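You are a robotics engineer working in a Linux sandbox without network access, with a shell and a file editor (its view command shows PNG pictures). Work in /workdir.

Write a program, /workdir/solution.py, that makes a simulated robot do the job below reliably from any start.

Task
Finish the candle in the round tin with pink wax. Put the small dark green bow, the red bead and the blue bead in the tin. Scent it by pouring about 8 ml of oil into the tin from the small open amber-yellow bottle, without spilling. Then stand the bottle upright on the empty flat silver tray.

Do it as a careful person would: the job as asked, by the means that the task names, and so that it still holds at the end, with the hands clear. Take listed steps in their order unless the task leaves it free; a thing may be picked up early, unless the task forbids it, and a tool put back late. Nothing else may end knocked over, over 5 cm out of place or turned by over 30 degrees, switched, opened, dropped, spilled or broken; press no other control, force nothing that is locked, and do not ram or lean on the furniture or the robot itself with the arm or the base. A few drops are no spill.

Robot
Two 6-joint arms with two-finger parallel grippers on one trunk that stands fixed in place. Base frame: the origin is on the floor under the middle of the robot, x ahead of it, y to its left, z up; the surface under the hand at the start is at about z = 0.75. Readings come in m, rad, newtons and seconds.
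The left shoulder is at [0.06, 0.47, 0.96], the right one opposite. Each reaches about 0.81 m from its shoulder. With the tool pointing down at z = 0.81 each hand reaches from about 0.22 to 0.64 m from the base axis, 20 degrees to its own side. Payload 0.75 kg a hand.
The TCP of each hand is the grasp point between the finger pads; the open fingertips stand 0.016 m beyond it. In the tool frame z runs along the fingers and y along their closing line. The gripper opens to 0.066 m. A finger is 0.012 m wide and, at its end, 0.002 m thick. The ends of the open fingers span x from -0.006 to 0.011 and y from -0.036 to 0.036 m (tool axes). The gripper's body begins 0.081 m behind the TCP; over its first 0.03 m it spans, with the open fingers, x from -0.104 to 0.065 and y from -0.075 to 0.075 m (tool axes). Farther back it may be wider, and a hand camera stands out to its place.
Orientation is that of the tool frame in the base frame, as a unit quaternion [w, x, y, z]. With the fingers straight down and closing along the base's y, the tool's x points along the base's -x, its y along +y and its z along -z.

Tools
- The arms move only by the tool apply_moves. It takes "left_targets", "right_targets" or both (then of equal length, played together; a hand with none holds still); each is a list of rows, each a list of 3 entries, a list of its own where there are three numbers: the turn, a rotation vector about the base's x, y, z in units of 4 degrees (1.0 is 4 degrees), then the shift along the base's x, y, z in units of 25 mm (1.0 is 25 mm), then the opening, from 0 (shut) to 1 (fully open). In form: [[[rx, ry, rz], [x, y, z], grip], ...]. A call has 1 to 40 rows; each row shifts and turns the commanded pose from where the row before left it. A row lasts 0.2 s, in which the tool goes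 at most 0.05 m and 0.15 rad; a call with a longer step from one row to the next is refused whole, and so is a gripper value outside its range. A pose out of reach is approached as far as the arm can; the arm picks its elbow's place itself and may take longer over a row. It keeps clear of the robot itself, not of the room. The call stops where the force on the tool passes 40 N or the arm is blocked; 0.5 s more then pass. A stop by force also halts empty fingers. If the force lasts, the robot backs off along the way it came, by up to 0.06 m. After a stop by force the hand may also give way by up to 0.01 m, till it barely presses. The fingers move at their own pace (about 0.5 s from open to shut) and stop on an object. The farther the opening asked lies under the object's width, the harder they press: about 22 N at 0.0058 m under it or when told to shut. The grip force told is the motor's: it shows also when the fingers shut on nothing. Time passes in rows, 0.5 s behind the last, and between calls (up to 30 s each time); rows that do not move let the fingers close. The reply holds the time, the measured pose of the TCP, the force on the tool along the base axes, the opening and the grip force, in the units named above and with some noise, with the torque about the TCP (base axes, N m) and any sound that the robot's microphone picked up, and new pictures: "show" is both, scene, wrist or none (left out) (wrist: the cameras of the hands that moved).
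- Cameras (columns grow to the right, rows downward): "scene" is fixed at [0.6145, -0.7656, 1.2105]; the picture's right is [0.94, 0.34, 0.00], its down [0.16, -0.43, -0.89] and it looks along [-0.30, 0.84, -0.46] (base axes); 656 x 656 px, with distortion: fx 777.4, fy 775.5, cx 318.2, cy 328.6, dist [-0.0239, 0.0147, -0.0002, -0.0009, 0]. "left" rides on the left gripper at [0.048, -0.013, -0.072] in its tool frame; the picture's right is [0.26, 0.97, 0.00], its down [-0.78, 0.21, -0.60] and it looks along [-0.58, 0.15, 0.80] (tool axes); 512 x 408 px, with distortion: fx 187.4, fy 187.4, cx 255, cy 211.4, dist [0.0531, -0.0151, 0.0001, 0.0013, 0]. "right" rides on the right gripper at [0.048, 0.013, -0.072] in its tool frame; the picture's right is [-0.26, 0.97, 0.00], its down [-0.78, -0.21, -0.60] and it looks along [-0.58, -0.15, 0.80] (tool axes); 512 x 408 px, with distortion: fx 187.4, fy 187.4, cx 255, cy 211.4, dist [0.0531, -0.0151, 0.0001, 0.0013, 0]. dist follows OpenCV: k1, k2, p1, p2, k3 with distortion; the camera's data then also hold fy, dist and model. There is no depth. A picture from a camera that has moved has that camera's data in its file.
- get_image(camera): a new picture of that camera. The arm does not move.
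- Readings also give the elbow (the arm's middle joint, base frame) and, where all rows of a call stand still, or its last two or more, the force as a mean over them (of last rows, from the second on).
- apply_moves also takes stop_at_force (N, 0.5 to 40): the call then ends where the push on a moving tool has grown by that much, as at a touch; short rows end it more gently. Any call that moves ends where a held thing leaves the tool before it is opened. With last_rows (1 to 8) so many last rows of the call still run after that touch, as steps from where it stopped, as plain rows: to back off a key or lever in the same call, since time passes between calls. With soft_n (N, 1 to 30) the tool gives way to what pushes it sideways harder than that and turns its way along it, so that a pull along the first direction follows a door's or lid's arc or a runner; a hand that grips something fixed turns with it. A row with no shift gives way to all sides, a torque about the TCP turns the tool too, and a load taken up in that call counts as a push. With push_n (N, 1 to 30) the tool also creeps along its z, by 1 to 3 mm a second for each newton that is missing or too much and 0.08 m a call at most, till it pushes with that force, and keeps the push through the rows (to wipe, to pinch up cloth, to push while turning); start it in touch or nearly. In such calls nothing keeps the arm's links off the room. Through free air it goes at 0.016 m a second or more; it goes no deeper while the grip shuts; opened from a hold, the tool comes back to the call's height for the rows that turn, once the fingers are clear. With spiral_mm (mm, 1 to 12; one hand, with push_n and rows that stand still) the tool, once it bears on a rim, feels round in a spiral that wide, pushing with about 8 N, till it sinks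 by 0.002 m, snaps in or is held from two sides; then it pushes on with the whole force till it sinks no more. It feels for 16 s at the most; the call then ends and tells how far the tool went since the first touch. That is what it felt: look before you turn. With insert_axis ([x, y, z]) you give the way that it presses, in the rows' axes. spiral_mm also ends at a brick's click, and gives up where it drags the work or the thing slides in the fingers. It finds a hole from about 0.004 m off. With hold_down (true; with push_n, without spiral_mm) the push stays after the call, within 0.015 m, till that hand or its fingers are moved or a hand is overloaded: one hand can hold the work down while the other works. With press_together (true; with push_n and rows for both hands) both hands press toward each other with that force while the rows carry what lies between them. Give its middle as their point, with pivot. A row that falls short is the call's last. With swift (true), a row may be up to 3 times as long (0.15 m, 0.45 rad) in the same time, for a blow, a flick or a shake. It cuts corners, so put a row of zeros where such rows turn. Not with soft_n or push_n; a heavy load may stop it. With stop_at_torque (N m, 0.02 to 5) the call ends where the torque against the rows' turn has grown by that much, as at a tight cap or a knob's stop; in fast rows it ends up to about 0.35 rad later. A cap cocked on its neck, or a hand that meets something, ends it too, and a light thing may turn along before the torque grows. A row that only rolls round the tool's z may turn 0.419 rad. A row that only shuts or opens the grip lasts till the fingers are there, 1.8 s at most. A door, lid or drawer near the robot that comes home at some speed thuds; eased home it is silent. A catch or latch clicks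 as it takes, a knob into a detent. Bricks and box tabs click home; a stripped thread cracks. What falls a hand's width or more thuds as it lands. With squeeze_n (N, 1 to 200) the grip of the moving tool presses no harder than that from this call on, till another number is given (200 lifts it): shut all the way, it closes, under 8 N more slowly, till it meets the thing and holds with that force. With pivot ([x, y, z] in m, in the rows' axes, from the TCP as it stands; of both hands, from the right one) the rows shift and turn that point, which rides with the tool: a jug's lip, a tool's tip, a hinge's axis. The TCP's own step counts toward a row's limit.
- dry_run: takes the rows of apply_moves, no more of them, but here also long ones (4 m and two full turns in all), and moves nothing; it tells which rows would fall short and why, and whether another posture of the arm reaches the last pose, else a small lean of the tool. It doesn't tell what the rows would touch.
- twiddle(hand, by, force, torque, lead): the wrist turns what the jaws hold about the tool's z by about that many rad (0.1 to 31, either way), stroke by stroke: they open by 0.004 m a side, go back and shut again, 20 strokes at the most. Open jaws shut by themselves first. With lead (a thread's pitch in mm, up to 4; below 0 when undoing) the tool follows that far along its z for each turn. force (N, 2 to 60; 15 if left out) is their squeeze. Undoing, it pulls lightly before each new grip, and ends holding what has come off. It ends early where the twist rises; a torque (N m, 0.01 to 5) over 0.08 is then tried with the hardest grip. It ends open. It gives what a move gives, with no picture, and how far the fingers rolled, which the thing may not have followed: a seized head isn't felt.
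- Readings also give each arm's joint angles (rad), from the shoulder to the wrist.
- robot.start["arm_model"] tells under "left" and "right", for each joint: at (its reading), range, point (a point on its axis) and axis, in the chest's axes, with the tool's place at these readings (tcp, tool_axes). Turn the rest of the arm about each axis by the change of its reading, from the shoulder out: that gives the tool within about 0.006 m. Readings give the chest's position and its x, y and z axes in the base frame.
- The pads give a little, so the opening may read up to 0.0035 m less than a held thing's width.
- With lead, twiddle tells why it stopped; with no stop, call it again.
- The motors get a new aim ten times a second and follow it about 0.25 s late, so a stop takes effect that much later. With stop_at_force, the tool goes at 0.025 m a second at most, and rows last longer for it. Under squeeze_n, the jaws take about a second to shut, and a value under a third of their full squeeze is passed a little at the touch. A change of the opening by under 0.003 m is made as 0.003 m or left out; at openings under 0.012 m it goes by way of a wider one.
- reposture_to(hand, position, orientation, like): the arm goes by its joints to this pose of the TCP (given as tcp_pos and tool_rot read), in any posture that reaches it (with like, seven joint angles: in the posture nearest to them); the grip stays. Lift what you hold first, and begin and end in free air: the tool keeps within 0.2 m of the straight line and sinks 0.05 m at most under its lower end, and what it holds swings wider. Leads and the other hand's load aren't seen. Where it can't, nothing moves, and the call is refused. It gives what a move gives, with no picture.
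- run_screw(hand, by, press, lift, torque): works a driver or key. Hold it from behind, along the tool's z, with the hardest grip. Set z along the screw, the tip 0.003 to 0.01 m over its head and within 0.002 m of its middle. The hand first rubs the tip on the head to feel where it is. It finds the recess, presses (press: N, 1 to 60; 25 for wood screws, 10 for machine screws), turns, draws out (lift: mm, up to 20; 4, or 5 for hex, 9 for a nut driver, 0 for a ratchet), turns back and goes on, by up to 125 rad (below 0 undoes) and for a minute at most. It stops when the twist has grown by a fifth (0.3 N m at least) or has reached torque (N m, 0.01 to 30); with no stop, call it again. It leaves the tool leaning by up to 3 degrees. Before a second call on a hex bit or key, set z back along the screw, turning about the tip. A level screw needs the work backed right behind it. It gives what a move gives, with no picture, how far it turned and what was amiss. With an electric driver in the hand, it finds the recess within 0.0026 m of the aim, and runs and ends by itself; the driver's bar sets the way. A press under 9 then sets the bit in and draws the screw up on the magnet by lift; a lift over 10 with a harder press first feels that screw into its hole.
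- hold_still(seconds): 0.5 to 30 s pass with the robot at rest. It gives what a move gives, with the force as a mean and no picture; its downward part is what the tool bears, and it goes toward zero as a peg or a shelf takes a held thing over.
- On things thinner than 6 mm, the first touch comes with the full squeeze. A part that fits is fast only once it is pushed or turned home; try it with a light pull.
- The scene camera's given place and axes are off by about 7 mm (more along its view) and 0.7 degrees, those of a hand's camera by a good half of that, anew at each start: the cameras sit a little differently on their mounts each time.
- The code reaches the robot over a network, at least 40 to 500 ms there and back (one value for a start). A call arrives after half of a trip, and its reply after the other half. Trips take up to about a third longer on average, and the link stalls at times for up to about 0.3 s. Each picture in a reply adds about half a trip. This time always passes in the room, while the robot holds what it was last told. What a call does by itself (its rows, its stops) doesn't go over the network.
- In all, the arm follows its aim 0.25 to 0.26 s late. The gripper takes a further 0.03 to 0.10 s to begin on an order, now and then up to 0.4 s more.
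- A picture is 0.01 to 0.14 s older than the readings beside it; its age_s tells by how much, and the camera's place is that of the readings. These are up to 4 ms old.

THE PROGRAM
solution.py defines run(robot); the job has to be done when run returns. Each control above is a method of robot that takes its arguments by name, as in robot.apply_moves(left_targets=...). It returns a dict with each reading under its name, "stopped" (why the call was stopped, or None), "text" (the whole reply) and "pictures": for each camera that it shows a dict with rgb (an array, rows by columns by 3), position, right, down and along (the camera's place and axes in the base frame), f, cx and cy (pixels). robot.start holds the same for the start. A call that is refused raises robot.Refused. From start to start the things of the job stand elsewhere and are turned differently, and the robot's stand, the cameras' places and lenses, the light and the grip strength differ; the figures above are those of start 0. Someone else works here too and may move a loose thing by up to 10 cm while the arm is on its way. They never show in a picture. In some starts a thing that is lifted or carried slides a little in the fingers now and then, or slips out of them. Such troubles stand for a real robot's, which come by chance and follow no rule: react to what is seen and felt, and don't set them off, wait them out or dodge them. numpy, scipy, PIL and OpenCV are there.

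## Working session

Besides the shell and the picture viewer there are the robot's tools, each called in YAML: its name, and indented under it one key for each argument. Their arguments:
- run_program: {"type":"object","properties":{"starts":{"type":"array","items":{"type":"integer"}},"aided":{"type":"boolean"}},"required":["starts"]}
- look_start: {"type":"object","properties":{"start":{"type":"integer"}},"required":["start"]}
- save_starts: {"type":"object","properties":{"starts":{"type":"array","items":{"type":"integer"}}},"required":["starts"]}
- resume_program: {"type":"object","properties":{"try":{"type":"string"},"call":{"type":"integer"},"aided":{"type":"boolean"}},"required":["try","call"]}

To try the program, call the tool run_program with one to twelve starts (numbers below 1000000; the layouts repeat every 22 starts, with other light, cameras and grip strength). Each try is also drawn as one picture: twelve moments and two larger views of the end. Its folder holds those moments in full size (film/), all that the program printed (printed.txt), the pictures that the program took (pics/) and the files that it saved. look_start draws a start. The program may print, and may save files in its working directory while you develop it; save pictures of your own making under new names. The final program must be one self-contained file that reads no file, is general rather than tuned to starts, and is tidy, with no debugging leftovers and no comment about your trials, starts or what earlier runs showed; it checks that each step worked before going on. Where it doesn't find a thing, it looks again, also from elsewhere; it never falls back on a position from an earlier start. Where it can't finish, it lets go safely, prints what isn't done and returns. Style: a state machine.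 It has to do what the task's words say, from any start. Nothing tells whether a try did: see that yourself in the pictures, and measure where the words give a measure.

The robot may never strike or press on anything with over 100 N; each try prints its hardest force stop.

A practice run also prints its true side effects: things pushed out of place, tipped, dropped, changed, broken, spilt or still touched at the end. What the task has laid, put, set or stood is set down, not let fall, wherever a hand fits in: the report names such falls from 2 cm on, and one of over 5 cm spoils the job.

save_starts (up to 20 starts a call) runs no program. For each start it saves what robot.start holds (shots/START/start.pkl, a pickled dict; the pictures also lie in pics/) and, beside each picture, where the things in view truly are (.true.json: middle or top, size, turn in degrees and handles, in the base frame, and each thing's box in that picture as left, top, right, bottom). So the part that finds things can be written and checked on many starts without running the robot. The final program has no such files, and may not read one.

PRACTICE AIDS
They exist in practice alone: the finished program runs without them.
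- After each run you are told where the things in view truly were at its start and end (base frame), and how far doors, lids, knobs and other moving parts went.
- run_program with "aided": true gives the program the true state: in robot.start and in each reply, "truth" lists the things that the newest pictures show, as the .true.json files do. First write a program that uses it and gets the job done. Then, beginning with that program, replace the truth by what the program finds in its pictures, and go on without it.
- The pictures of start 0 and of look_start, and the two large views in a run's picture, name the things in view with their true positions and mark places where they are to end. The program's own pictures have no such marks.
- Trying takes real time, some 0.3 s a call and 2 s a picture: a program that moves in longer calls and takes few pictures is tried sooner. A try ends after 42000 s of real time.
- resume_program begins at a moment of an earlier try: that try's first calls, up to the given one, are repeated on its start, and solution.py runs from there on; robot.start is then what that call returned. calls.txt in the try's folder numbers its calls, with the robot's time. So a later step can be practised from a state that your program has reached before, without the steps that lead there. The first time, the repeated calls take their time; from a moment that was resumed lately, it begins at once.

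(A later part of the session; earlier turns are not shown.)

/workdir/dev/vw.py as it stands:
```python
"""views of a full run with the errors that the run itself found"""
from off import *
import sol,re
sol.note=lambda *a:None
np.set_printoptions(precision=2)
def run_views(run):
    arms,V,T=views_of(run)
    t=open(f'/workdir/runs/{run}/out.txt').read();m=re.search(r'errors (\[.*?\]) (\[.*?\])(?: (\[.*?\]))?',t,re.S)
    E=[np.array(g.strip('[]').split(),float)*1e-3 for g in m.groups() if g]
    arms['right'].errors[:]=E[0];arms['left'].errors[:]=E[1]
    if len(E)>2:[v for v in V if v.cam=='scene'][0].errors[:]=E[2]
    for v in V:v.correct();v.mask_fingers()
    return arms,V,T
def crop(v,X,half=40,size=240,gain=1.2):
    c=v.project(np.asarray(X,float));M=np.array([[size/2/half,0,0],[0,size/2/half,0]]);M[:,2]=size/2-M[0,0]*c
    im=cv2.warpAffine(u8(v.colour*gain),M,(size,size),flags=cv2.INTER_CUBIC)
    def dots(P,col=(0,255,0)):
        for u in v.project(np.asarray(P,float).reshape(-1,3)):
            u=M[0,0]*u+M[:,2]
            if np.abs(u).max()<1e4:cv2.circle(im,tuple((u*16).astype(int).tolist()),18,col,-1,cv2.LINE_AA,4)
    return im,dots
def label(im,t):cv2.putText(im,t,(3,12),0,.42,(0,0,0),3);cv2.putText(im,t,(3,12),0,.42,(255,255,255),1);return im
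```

```bash
cd /workdir && cmp solution.py dev/cand_054.py && echo same && python3 -m py_compile solution.py && wc -l solution.py && grep -n -i -E "open\(|pickle|truth|imwrite|np\.save|debug|TODO|start [0-9]|trial" solution.py | head -20; sed -n 1,40p solution.py
```

```text
same
1516 solution.py
266:        trials = middle + spread * random.standard_normal((count, len(middle)))
267:        scores = score(trials, 1 - step / (rounds - 1))
268:        best = trials[np.argsort(-scores)[:count // 25]]
646:    def score(trials, coarse):
647:        trials = np.c_[trials, np.full(len(trials), floor)]
648:        gaps = [1 + (0.0007 + 0.004 * coarse) * view.focal[0] / length(trials[0] - view.place) for view in views]
649:        return sum(np.tanh(-view.across(shade(view), outline(view.place, trials), gap) / 0.2).mean(-1) for view, gap in zip(views, gaps))
878:    def poses(trials):
879:        tipped = trials[:, 3:] @ frame[:2]
880:        return hold.foot + trials[:, :3] @ frame - BOTTLE_GRIP * tipped, unit(hold.axis + tipped)
882:    def score(trials, coarse):
883:        foot, axis = poses(trials)
888:        return 0.6 * sides.mean(-1) + 0.1 * mouth.mean(-1) + 0.3 * base.mean(-1) - 0.006 * ((trials / spread) ** 2).sum(-1)
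"""Finish a candle: put a bow and two beads in the tin, pour oil in, stand the bottle on the tray.

Lengths are in metres, angles in radians, volumes in millilitres, places in the base frame.
"""
import math
from dataclasses import dataclass

import cv2
import numpy as np
from scipy.optimize import least_squares
from scipy.spatial.transform import Rotation

TABLE = 0.75
UP = np.array([0.0, 0.0, 1.0])


class Trouble(Exception):
    """A step has not worked."""


# ---------------------------------------------------------------------------------------------
# Geometry

def rot(axis, angle):
    """Rotation matrices about x, y or z (0, 1, 2) for an array of angles."""
    angle = np.asarray(angle, float)
    i, j = (axis + 1) % 3, (axis + 2) % 3
    out = np.zeros(angle.shape + (3, 3))
    out[..., axis, axis] = 1
    out[..., i, i] = out[..., j, j] = np.cos(angle)
    out[..., j, i], out[..., i, j] = np.sin(angle), -np.sin(angle)
    return out


def turn(vector):
    return Rotation.from_rotvec(vector).as_matrix()


def turn_of(matrix):
    return Rotation.from_matrix(matrix).as_rotvec()
```

run_program:
  starts: [151,152,153,154]

```text
start 151: the program ran to its end; ended at 384 s after 226 calls; force stops 0; side effects: none; picture: runs/063_start151/film.png
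truly, at the start (base frame, m): green resin bow middle [0.453, -0.216, 0.752], turned -25.0 degrees; candle tin middle [0.523, -0.135, 0.763], turned -20.0 degrees; red glass bead middle [0.384, -0.238, 0.757], turned -16.0 degrees; blue glass bead middle [0.612, -0.324, 0.757], turned -40.0 degrees; yellow fragrance oil bottle middle [0.494, -0.043, 0.783], turned 32.0 degrees; cooling tray middle [0.37, 0.274, 0.756], turned 125.0 degrees; white glass bead middle [0.48, -0.31, 0.757], turned -90.0 degrees; tweezers leaf middle [0.655, -0.399, 0.755], turned to -0.0 degrees (shut 6.0, open 0.0); steel tweezers middle [0.668, -0.408, 0.754], turned 1.0 degrees; yellow fragrance oil bottle cap middle [0.36, -0.09, 0.757], turned -90.0 degrees; curled wax shaving middle [0.709, -0.423, 0.751], turned -42.0 degrees; curled wax shaving middle [0.724, -0.373, 0.751], turned 78.0 degrees; hot plate dial middle [0.625, -0.021, 0.778], turned to 0.0 degrees (shut 0.0, open 243.0); pink glass bead middle [0.794, -0.433, 0.757], turned -50.0 degrees; steel stirring spoon middle [0.678, 0.011, 0.858], turned 28.0 degrees
truly, at the end (base frame, m): candle tin middle [0.522, -0.138, 0.763], turned -20.0 degrees; red glass bead middle [0.528, -0.133, 0.761], turned 19.0 degrees; blue glass bead middle [0.512, -0.136, 0.761], turned -85.0 degrees; yellow fragrance oil bottle middle [0.374, 0.28, 0.787], turned 110.0 degrees; cooling tray middle [0.37, 0.274, 0.756], turned 125.0 degrees; white glass bead middle [0.48, -0.31, 0.757], turned -90.0 degrees; glue gun plug middle [0.613, 0.483, 0.757], turned -70.0 degrees; kitchen scale tare button middle [0.539, 0.725, 0.769], slid to -0.0 (shut 0.0, open 0.002); steel tweezers middle [0.668, -0.408, 0.754], turned 1.0 degrees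; tweezers leaf middle [0.655, -0.399, 0.755], turned to -0.0 degrees (shut 6.0, open 0.0); yellow fragrance oil bottle cap middle [0.36, -0.09, 0.757], turned -90.0 degrees; red socket button middle [0.69, 0.411, 0.781], slid to -0.0 (shut 0.0, open 0.003); orange socket button middle [0.694, 0.467, 0.781], slid to -0.0 (shut 0.0, open 0.003)
truly, parts that move: tweezers leaf turns from 6 (shut) to 0 (open) degrees: -0 at the start, -0 to -0 on the way, -0 at the end; hot plate dial turns from 0 (shut) to 243 (open) degrees: 0 at the start, 0 to 0 on the way, 0 at the end; blue socket button slides from 0 (shut) to 3 (open) mm: -0 at the start, -0 to -0 on the way, -0 at the end; yellow socket button slides from 0 (shut) to 3 (open) mm: -0 at the start, -0 to -0 on the way, -0 at the end; green socket button slides from 0 (shut) to 3 (open) mm: -0 at the start, -0 to -0 on the way, -0 at the end; red socket button slides from 0 (shut) to 3 (open) mm: -0 at the start, -0 to -0 on the way, -0 at the end; kitchen scale tare button slides from 0 (shut) to 2 (open) mm: -0 at the start, -0 to -0 on the way, -0 at the end; orange socket button slides from 0 (shut) to 3 (open) mm: -0 at the start, -0 to -0 on the way, -0 at the end
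7.2 ml of 8 ml of oil are poured

start 152: the program ran to its end; ended at 428 s after 219 calls; force stops 0; side effects: none; picture: runs/063_start152/film.png
truly, at the start (base frame, m): green resin bow middle [0.534, -0.217, 0.752], turned 160.0 degrees; candle tin middle [0.516, -0.06, 0.763], turned 149.0 degrees; red glass bead middle [0.342, -0.239, 0.757], turned 46.0 degrees; blue glass bead middle [0.602, -0.198, 0.757], turned 117.0 degrees; yellow fragrance oil bottle middle [0.526, 0.041, 0.783], turned -99.0 degrees; cooling tray middle [0.473, 0.316, 0.756], turned 42.0 degrees; yellow fragrance oil bottle cap middle [0.41, -0.04, 0.757], turned -90.0 degrees; white glass bead middle [0.53, -0.26, 0.757], turned -90.0 degrees; hot plate dial middle [0.675, 0.029, 0.778], turned to 0.0 degrees (shut 0.0, open 243.0); steel stirring spoon middle [0.728, 0.061, 0.858], turned 28.0 degrees; steel melting pot middle [0.719, 0.079, 0.85], turned -97.0 degrees
truly, at the end (base frame, m): candle tin middle [0.515, -0.065, 0.763], turned 144.0 degrees; blue glass bead middle [0.522, -0.054, 0.761], turned 138.0 degrees; yellow fragrance oil bottle middle [0.472, 0.321, 0.787], turned 3.0 degrees; cooling tray middle [0.473, 0.316, 0.756], turned 42.0 degrees; white glass bead middle [0.53, -0.26, 0.757], turned -90.0 degrees
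truly, parts that move: hot plate dial turns from 0 (shut) to 243 (open) degrees: 0 at the start, 0 to 0 on the way, 0 at the end; blue socket button slides from 0 (shut) to 3 (open) mm: -0 at the start, -0 to -0 on the way, -0 at the end; yellow socket button slides from 0 (shut) to 3 (open) mm: -0 at the start, -0 to -0 on the way, -0 at the end; green socket button slides from 0 (shut) to 3 (open) mm: -0 at the start, -0 to -0 on the way, -0 at the end; tweezers leaf turns from 6 (shut) to 0 (open) degrees: -0 at the start, -0 to -0 on the way, -0 at the end; red socket button slides from 0 (shut) to 3 (open) mm: -0 at the start, -0 to -0 on the way, -0 at the end; orange socket button slides from 0 (shut) to 3 (open) mm: -0 at the start, -0 to -0 on the way, -0 at the end
the green bow was let into the wax and is seen nowhere else: it is taken to have sunk
8.2 ml of 8 ml of oil are poured

start 153: the program ran to its end; ended at 726 s after 382 calls; force stops 0; side effects: none; picture: runs/063_start153/film.png
truly, at the start (base frame, m): green resin bow middle [0.34, -0.2, 0.752], turned 115.0 degrees; candle tin middle [0.496, -0.1, 0.763], turned -43.0 degrees; red glass bead middle [0.419, -0.003, 0.757], turned 165.0 degrees; blue glass bead middle [0.571, -0.247, 0.757], turned -138.0 degrees; yellow fragrance oil bottle middle [0.552, -0.021, 0.783], turned 36.0 degrees; cooling tray middle [0.327, 0.209, 0.756], turned 15.0 degrees; yellow fragrance oil bottle cap middle [0.36, -0.04, 0.757], turned -90.0 degrees; white glass bead middle [0.48, -0.26, 0.757], turned -90.0 degrees; hot plate dial middle [0.625, 0.029, 0.778], turned to 0.0 degrees (shut 0.0, open 243.0); steel stirring spoon middle [0.678, 0.061, 0.858], turned 28.0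 degrees; steel melting pot middle [0.669, 0.079, 0.85], turned -97.0 degrees; tweezers leaf middle [0.655, -0.349, 0.755], turned to -0.0 degrees (shut 6.0, open 0.0); steel tweezers middle [0.668, -0.358, 0.754], turned 1.0 degrees; hot plate middle [0.71, 0.066, 0.785], turned -91.0 degrees
truly, at the end (base frame, m): green resin bow middle [0.498, -0.111, 0.756], turned -156.0 degrees; candle tin middle [0.496, -0.1, 0.763], turned -43.0 degrees; red glass bead middle [0.498, -0.093, 0.761], turned -154.0 degrees; blue glass bead middle [0.484, -0.1, 0.761], turned -119.0 degrees; yellow fragrance oil bottle middle [0.347, 0.145, 0.787], turned 124.0 degrees; cooling tray middle [0.327, 0.209, 0.756], turned 15.0 degrees; white glass bead middle [0.48, -0.26, 0.757], turned -90.0 degrees
truly, parts that move: hot plate dial turns from 0 (shut) to 243 (open) degrees: 0 at the start, 0 to 0 on the way, 0 at the end; tweezers leaf turns from 6 (shut) to 0 (open) degrees: -0 at the start, -0 to -0 on the way, -0 at the end; blue socket button slides from 0 (shut) to 3 (open) mm: -0 at the start, -0 to -0 on the way, -0 at the end; yellow socket button slides from 0 (shut) to 3 (open) mm: -0 at the start, -0 to -0 on the way, -0 at the end; green socket button slides from 0 (shut) to 3 (open) mm: -0 at the start, -0 to -0 on the way, -0 at the end
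approach: the green bow is not seen
nip: the right arm stopped: stopped in row 1 (right hand): the held thing left the tool; the commanded pose is now the measured one
7.7 ml of 8 ml of oil are poured

start 154: the program ran to its end; ended at 288 s after 178 calls; force stops 0; side effects: none; picture: runs/063_start154/film.png
truly, at the start (base frame, m): green resin bow middle [0.487, -0.269, 0.752], turned -42.0 degrees; candle tin middle [0.537, -0.193, 0.763], turned 66.0 degrees; red glass bead middle [0.297, -0.093, 0.757], turned 19.0 degrees; blue glass bead middle [0.529, -0.322, 0.757], turned 5.0 degrees; yellow fragrance oil bottle middle [0.405, -0.031, 0.783], turned -56.0 degrees; cooling tray middle [0.412, 0.181, 0.756], turned 101.0 degrees; yellow fragrance oil bottle cap middle [0.36, -0.09, 0.757], turned -90.0 degrees; white glass bead middle [0.48, -0.31, 0.757], turned -90.0 degrees; hot plate dial middle [0.625, -0.021, 0.778], turned to 0.0 degrees (shut 0.0, open 243.0); steel stirring spoon middle [0.678, 0.011, 0.858], turned 28.0 degrees; steel melting pot middle [0.669, 0.029, 0.85], turned -97.0 degrees; hot plate middle [0.71, 0.016, 0.785], turned -91.0 degrees; tweezers leaf middle [0.655, -0.4, 0.755], turned to -0.0 degrees (shut 6.0, open 0.0); steel tweezers middle [0.668, -0.408, 0.754], turned 1.0 degrees; blue socket button middle [0.676, 0.242, 0.781], slid to -0.0 (shut 0.0, open 0.003); hot plate plug middle [0.712, 0.22, 0.791], turned -95.0 degrees
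truly, at the end (base frame, m): green resin bow middle [0.527, -0.206, 0.756], turned -32.0 degrees; candle tin middle [0.533, -0.196, 0.763], turned 65.0 degrees; red glass bead middle [0.53, -0.183, 0.761], turned -59.0 degrees; blue glass bead middle [0.548, -0.199, 0.761], turned -19.0 degrees; yellow fragrance oil bottle middle [0.375, 0.149, 0.787], turned -3.0 degrees; cooling tray middle [0.412, 0.181, 0.756], turned 101.0 degrees; white glass bead middle [0.48, -0.31, 0.757], turned -90.0 degrees; steel tweezers middle [0.668, -0.408, 0.754], turned 1.0 degrees; tweezers leaf middle [0.655, -0.4, 0.755], turned to -0.0 degrees (shut 6.0, open 0.0); yellow fragrance oil bottle cap middle [0.36, -0.09, 0.757], turned -90.0 degrees
truly, parts that move: hot plate dial turns from 0 (shut) to 243 (open) degrees: 0 at the start, 0 to 0 on the way, 0 at the end; tweezers leaf turns from 6 (shut) to 0 (open) degrees: -0 at the start, -0 to -0 on the way, -0 at the end; blue socket button slides from 0 (shut) to 3 (open) mm: -0 at the start, -0 to -0 on the way, -0 at the end; green socket button slides from 0 (shut) to 3 (open) mm: -0 at the start, -0 to -0 on the way, -0 at the end; yellow socket button slides from 0 (shut) to 3 (open) mm: -0 at the start, -0 to -0 on the way, -0 at the end; red socket button slides from 0 (shut) to 3 (open) mm: -0 at the start, -0 to -0 on the way, -0 at the end; orange socket button slides from 0 (shut) to 3 (open) mm: -0 at the start, -0 to -0 on the way, -0 at the end; pink table drawer slides from 0 (shut) to 210 (open) mm: 0 at the start, 0 to 0 on the way, 0 at the end
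7.2 ml of 8 ml of oil are poured
```

```bash
cd /workdir && cmp solution.py dev/cand_054.py && echo same; for s in 151 152 153 154; do echo == $s; ls runs/063_start$s; ls runs/063_start$s/film; ls runs/063_start$s/pics | wc -l; cat runs/063_start$s/printed.txt; done; ls dev | head -150
```

```text
same
== 151
calls.txt
film
film.png
pics
printed.txt
solution.py
00_0s.png
01_27s.png
02_52s.png
03_82s.png
04_105s.png
05_128s.png
06_146s.png
07_181s.png
08_221s.png
09_280s.png
10_349s.png
11_384s.png
156
7.2 ml of 8 ml of oil are poured
== 152
calls.txt
film
film.png
pics
printed.txt
solution.py
00_0s.png
01_29s.png
02_55s.png
03_86s.png
04_110s.png
05_136s.png
06_180s.png
07_227s.png
08_264s.png
09_312s.png
10_387s.png
11_428s.png
176
the green bow was let into the wax and is seen nowhere else: it is taken to have sunk
8.2 ml of 8 ml of oil are poured
== 153
calls.txt
film
film.png
pics
printed.txt
solution.py
00_0s.png
01_39s.png
02_93s.png
03_128s.png
04_190s.png
05_250s.png
06_348s.png
07_476s.png
08_530s.png
09_579s.png
10_686s.png
11_726s.png
286
approach: the green bow is not seen
nip: the right arm stopped: stopped in row 1 (right hand): the held thing left the tool; the commanded pose is now the measured one
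7.7 ml of 8 ml of oil are poured
== 154
calls.txt
film
film.png
pics
printed.txt
solution.py
00_0s.png
01_26s.png
02_50s.png
03_79s.png
04_102s.png
05_116s.png
06_141s.png
07_161s.png
08_188s.png
09_227s.png
10_268s.png
11_288s.png
132
7.2 ml of 8 ml of oil are poured
__pycache__
an1.py
an2.py
an3.py
an4.py
an5.py
arm0.py
b1.py
b2.py
b3.py
b4.py
base.py
bowfalse.py
bowrest.py
brief.py
cache
cal.pkl
cand_039.py
cand_041.py
cand_054.py
cmd.py
cov.py
cover.py
cover2.py
cover3.py
cover4.py
crops.py
doses.py
droploop.py
dropviews.py
ed.py
fallback_021.py
fallback_029.py
final.py
final_solution.py
fing.py
fing2.py
fing3.pkl
fing3.py
g1.py
g2.py
g3.py
g4.py
g5.py
hist.py
holdcmp.py
kickloop.py
kickstat.py
kin.py
map.npz
mk.sh
mkmap.py
nips.py
off.py
oil.py
oilset.py
ov.py
ov2.py
ov3.py
ov4.py
ov5.py
ov6.py
ov7.py
ov8.py
ov9.py
picv.py
plot.py
pnp0.py
pr.sh
probe.py
pt.py
pv.py
rec.py
reg.py
regauge.py
rel.py
relall.pkl
relall.py
relseq.py
relstat.py
rt.py
sheet.py
sol.py
st.py
strip.py
sub.py
svcache.py
svev.py
svev2.py
svopt.py
t1.py
t10.py
t11.py
t12.py
t2.py
t3.py
t4.py
t5.py
t6.py
t7.py
t8.py
t9.py
tab.py
tinmove.py
tk.py
tk2.py
tk3.py
touch.py
touch2.py
tr.py
use.sh
v1.py
vw.py
waxset.py
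wrapper.py
```

View /workdir/runs/063_start152/film.png

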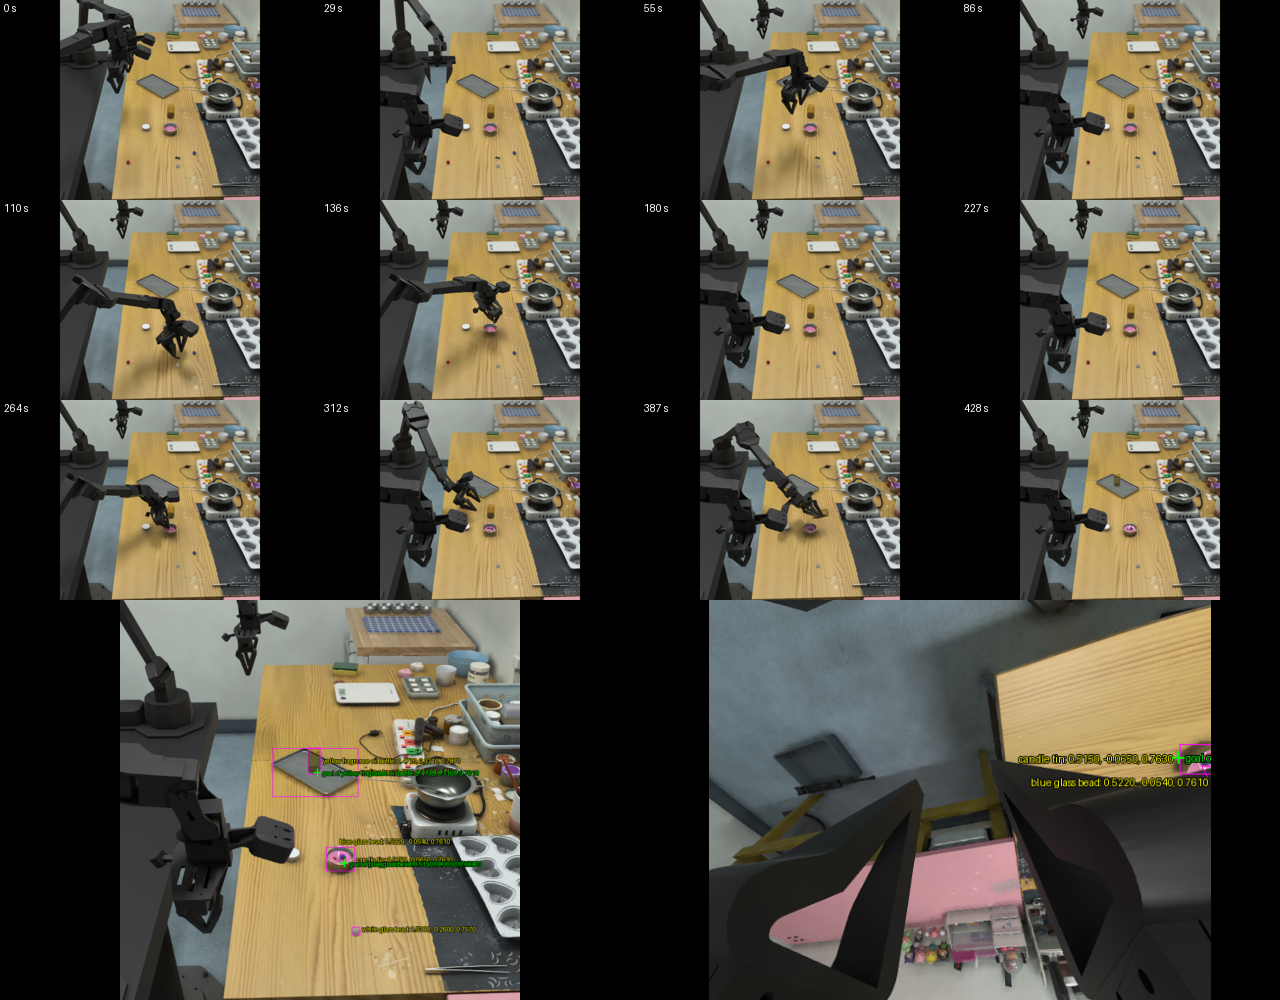

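View /workdir/runs/063_start153/film.png

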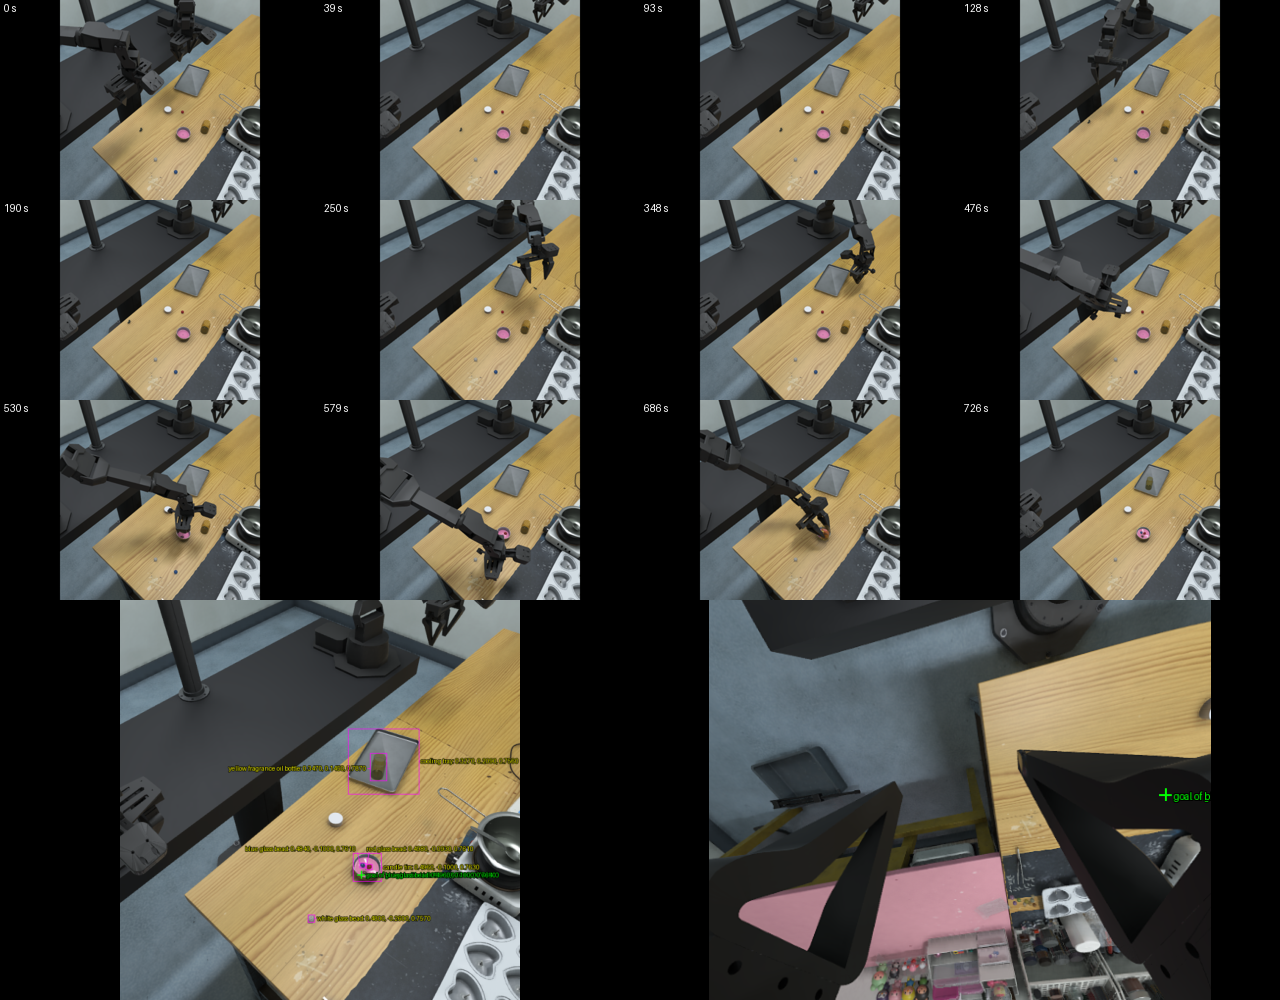

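```bash
cd /workdir && cat dev/crops.py; echo ----; cat dev/sheet.py; echo ----; cat dev/relseq.py; echo ----; cat dev/doses.py; echo; ls runs/063_start152/pics | grep png | tr '\n' ' '; echo; cat runs/063_start152/pics/$(ls runs/063_start152/pics | grep json | sed -n 30p); echo; sed -n 1,5p runs/063_start152/calls.txt | cut -c1-250
```

```text
import cv2,numpy as np,json,sys
def crops(name,cam,starts,half,z,ncol):
    out=[]
    for s in starts:
        im=cv2.imread(f'shots/{s}/pics/000_{cam}.png')
        T={t['name']:t for t in json.load(open(f'shots/{s}/pics/000_{cam}.true.json'))['things']}
        if name not in T or 'box' not in T[name]: c=np.zeros((2*half*z,2*half*z,3),np.uint8)
        else:
            b=T[name]['box']; c=cv2.getRectSubPix(im,(2*half,2*half),((b[0]+b[2])//2+.5,(b[1]+b[3])//2+.5)); c=cv2.resize(c,None,fx=z,fy=z,interpolation=cv2.INTER_CUBIC)
        cv2.putText(c,str(s),(3,18),0,.6,(255,255,255),2); out.append(c)
    while len(out)%ncol: out.append(out[0]*0)
    return np.vstack([np.hstack(out[i:i+ncol]) for i in range(0,len(out),ncol)])
cv2.imwrite('viz/bottles.png',crops('yellow fragrance oil bottle','scene',range(24),42,3,6))
----
import sys,os
from PIL import Image,ImageDraw
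fs=sys.argv[1:];n=4;w,h=400,385
W=Image.new('RGB',(w*n,h*((len(fs)+n-1)//n)))
for i,a in enumerate(fs):
    run,p=a.split(':');im=Image.open(f'/workdir/runs/{run}/pics/{p}.png').convert('RGB')
    im=im.crop((130,70,400,330)).resize((w,h),Image.LANCZOS) if 'scene' not in p else im.resize((w,h))
    ImageDraw.Draw(im).text((4,4),a,fill=(0,255,255));W.paste(im,(w*(i%n),h*(i//n)))
W.save('/workdir/viz/sheet.png')
----
from vw import *
import sys
def loadlite(run):
    o=[];f=open(f'/workdir/runs/{run}/log.pkl','rb')
    while True:
        try:e=pickle.load(f)
        except Exception:break
        e['r']['pictures']=list(e['r']['pictures']);o.append(e)
    return o
for a in sys.argv[1:]:
    run,name=a.split(':');L=loadlite(run)
    idx=[i for i,e in enumerate(L) if e['tag']=='drop:'+name]
    op=[i for i in idx if L[i]['name']=='apply_moves' and max(L[i]['r']['left_grasp_force'],L[i]['r']['right_grasp_force'])<3][0]
    print(run)
    for i in range(op-4,op+3):
        r=L[i]['r']
        if L[i]['name']!='apply_moves':continue
        t={t['name']:t for t in r.get('truth') or []};b,n=t.get(TN[name]),t.get(TN[TIN])
        q=r['right_tool_rot'];R=Rotation.from_quat([*q[1:],q[0]]).as_matrix()
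        print(' ',i,r['t'],'tcp',np.array(r['right_tcp_pos'])*1e3,'w',r['right_gripper_width'],r['right_grasp_force'],'F',r.get('right_ft_force'),'|',b and (np.array(b['centre'])*1e3,b['tilt'],b['yaw']),'|',n and (np.array(n['centre'])*1e3,n['tilt'],n['yaw']),[k for k in r if 'sound' in k], [l for l in r['text'].split('\n') if 'sound' in l or 'hear' in l])
    print('  x',R[:,0].round(2).tolist(),'y',R[:,1].round(2).tolist())
----
import re,glob,sys
import numpy as np
rows=[]
for f in sorted(glob.glob('/workdir/runs/0[1-9]*_start*/out.txt')):
    n=int(f.split('/')[-2][:3])
    if n<int(sys.argv[1]):continue
    L=open(f).read().splitlines()
    seq=[];cur=None
    for l in L:
        m=re.match(r'\s+POUR \[(.*?)\] from (\S+) keep (\S+)',l)
        if m:
            cur=dict(t=list(map(float,m[1].split())),fr=float(m[2]),keep=float(m[3]),true=None,left=None);seq.append(cur)
        m=re.match(r'\s+TRUE tilt (\S+)',l)
        if m and cur:cur['true']=float(m[1])
        m=re.match(r'\s+OIL (\S+) (\S+)',l)
        if m and cur:cur['left']=float(m[1]);cur['m']=float(m[2])
    if not seq:continue
    s=' | '.join('t%.1f(%s) e%.1f k%.1f l%s m%s'%(c['t'][1],c['true'] and int(c['true']),c['t'][2],c['keep'],c['left'],c.get('m')) for c in seq[:4])
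    print(f.split('/')[-2],'full %.1f'%seq[0]['fr'],'dose %.1f'%(seq[0]['fr']-(seq[-1]['left'] or 0)),s)
    rows+=[(i,c['keep']-c['left']) for i,c in enumerate(seq) if c['left'] is not None]
r=np.array(rows)
for i in range(4):
    x=r[r[:,0]==i,1]
    if len(x):print(i,len(x),'over mean %.2f sd %.2f min %.2f max %.2f'%(x.mean(),x.std(),x.min(),x.max()))

000_left.png 000_right.png 000_scene.png 004_left.png 006_left.png 009_left.png 011_left.png 014_left.png 016_left.png 019_left.png 022_left.png 026_right.png 029_right.png 031_right.png 034_right.png 036_right.png 039_right.png 041_right.png 044_right.png 047_right.png 049_right.png 052_scene.png 053_scene.png 056_right.png 061_right.png 066_right.png 072_scene.png 074_right.png 083_right.png 087_left.png 089_left.png 091_left.png 094_left.png 096_left.png 098_left.png 101_left.png 103_left.png 107_right.png 109_right.png 112_right.png 114_right.png 116_right.png 119_right.png 121_right.png 123_right.png 126_right.png 128_right.png 130_scene.png 131_scene.png 133_right.png 136_right.png 139_right.png 145_scene.png 147_right.png 157_right.png 158_scene.png 160_right.png 162_right.png 164_right.png 169_scene.png 171_right.png 178_right.png 179_scene.png 184_left.png 187_left.png 190_left.png 196_left.png 197_scene.png 199_left.png 200_left.png 202_left.png 203_left.png 204_left.png 212_left.png 213_left.png 214_left.png 222_left.png 223_left.png 224_left.png 233_left.png 234_left.png 236_left.png 237_scene.png 239_left.png 240_scene.png 246_left.png 248_left.png 249_scene.png 
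{"position": [0.447, 0.2155, 1.0224], "right": [-0.7397, 0.6728, -0.0084], "down": [0.5481, 0.6098, 0.5725], "along": [0.3903, 0.4189, -0.8199], "f": 187.4, "cx": 255.0, "cy": 211.4, "fy": 187.4, "dist": [0.0531, -0.0151, 0.0001, 0.0013, 0], "model": "radial", "age_s": 0.041}
1 4.3 s apply_moves
2 6.8 s apply_moves
3 7.1 s get_image
4 9.1 s apply_moves
5 9.4 s get_image
```

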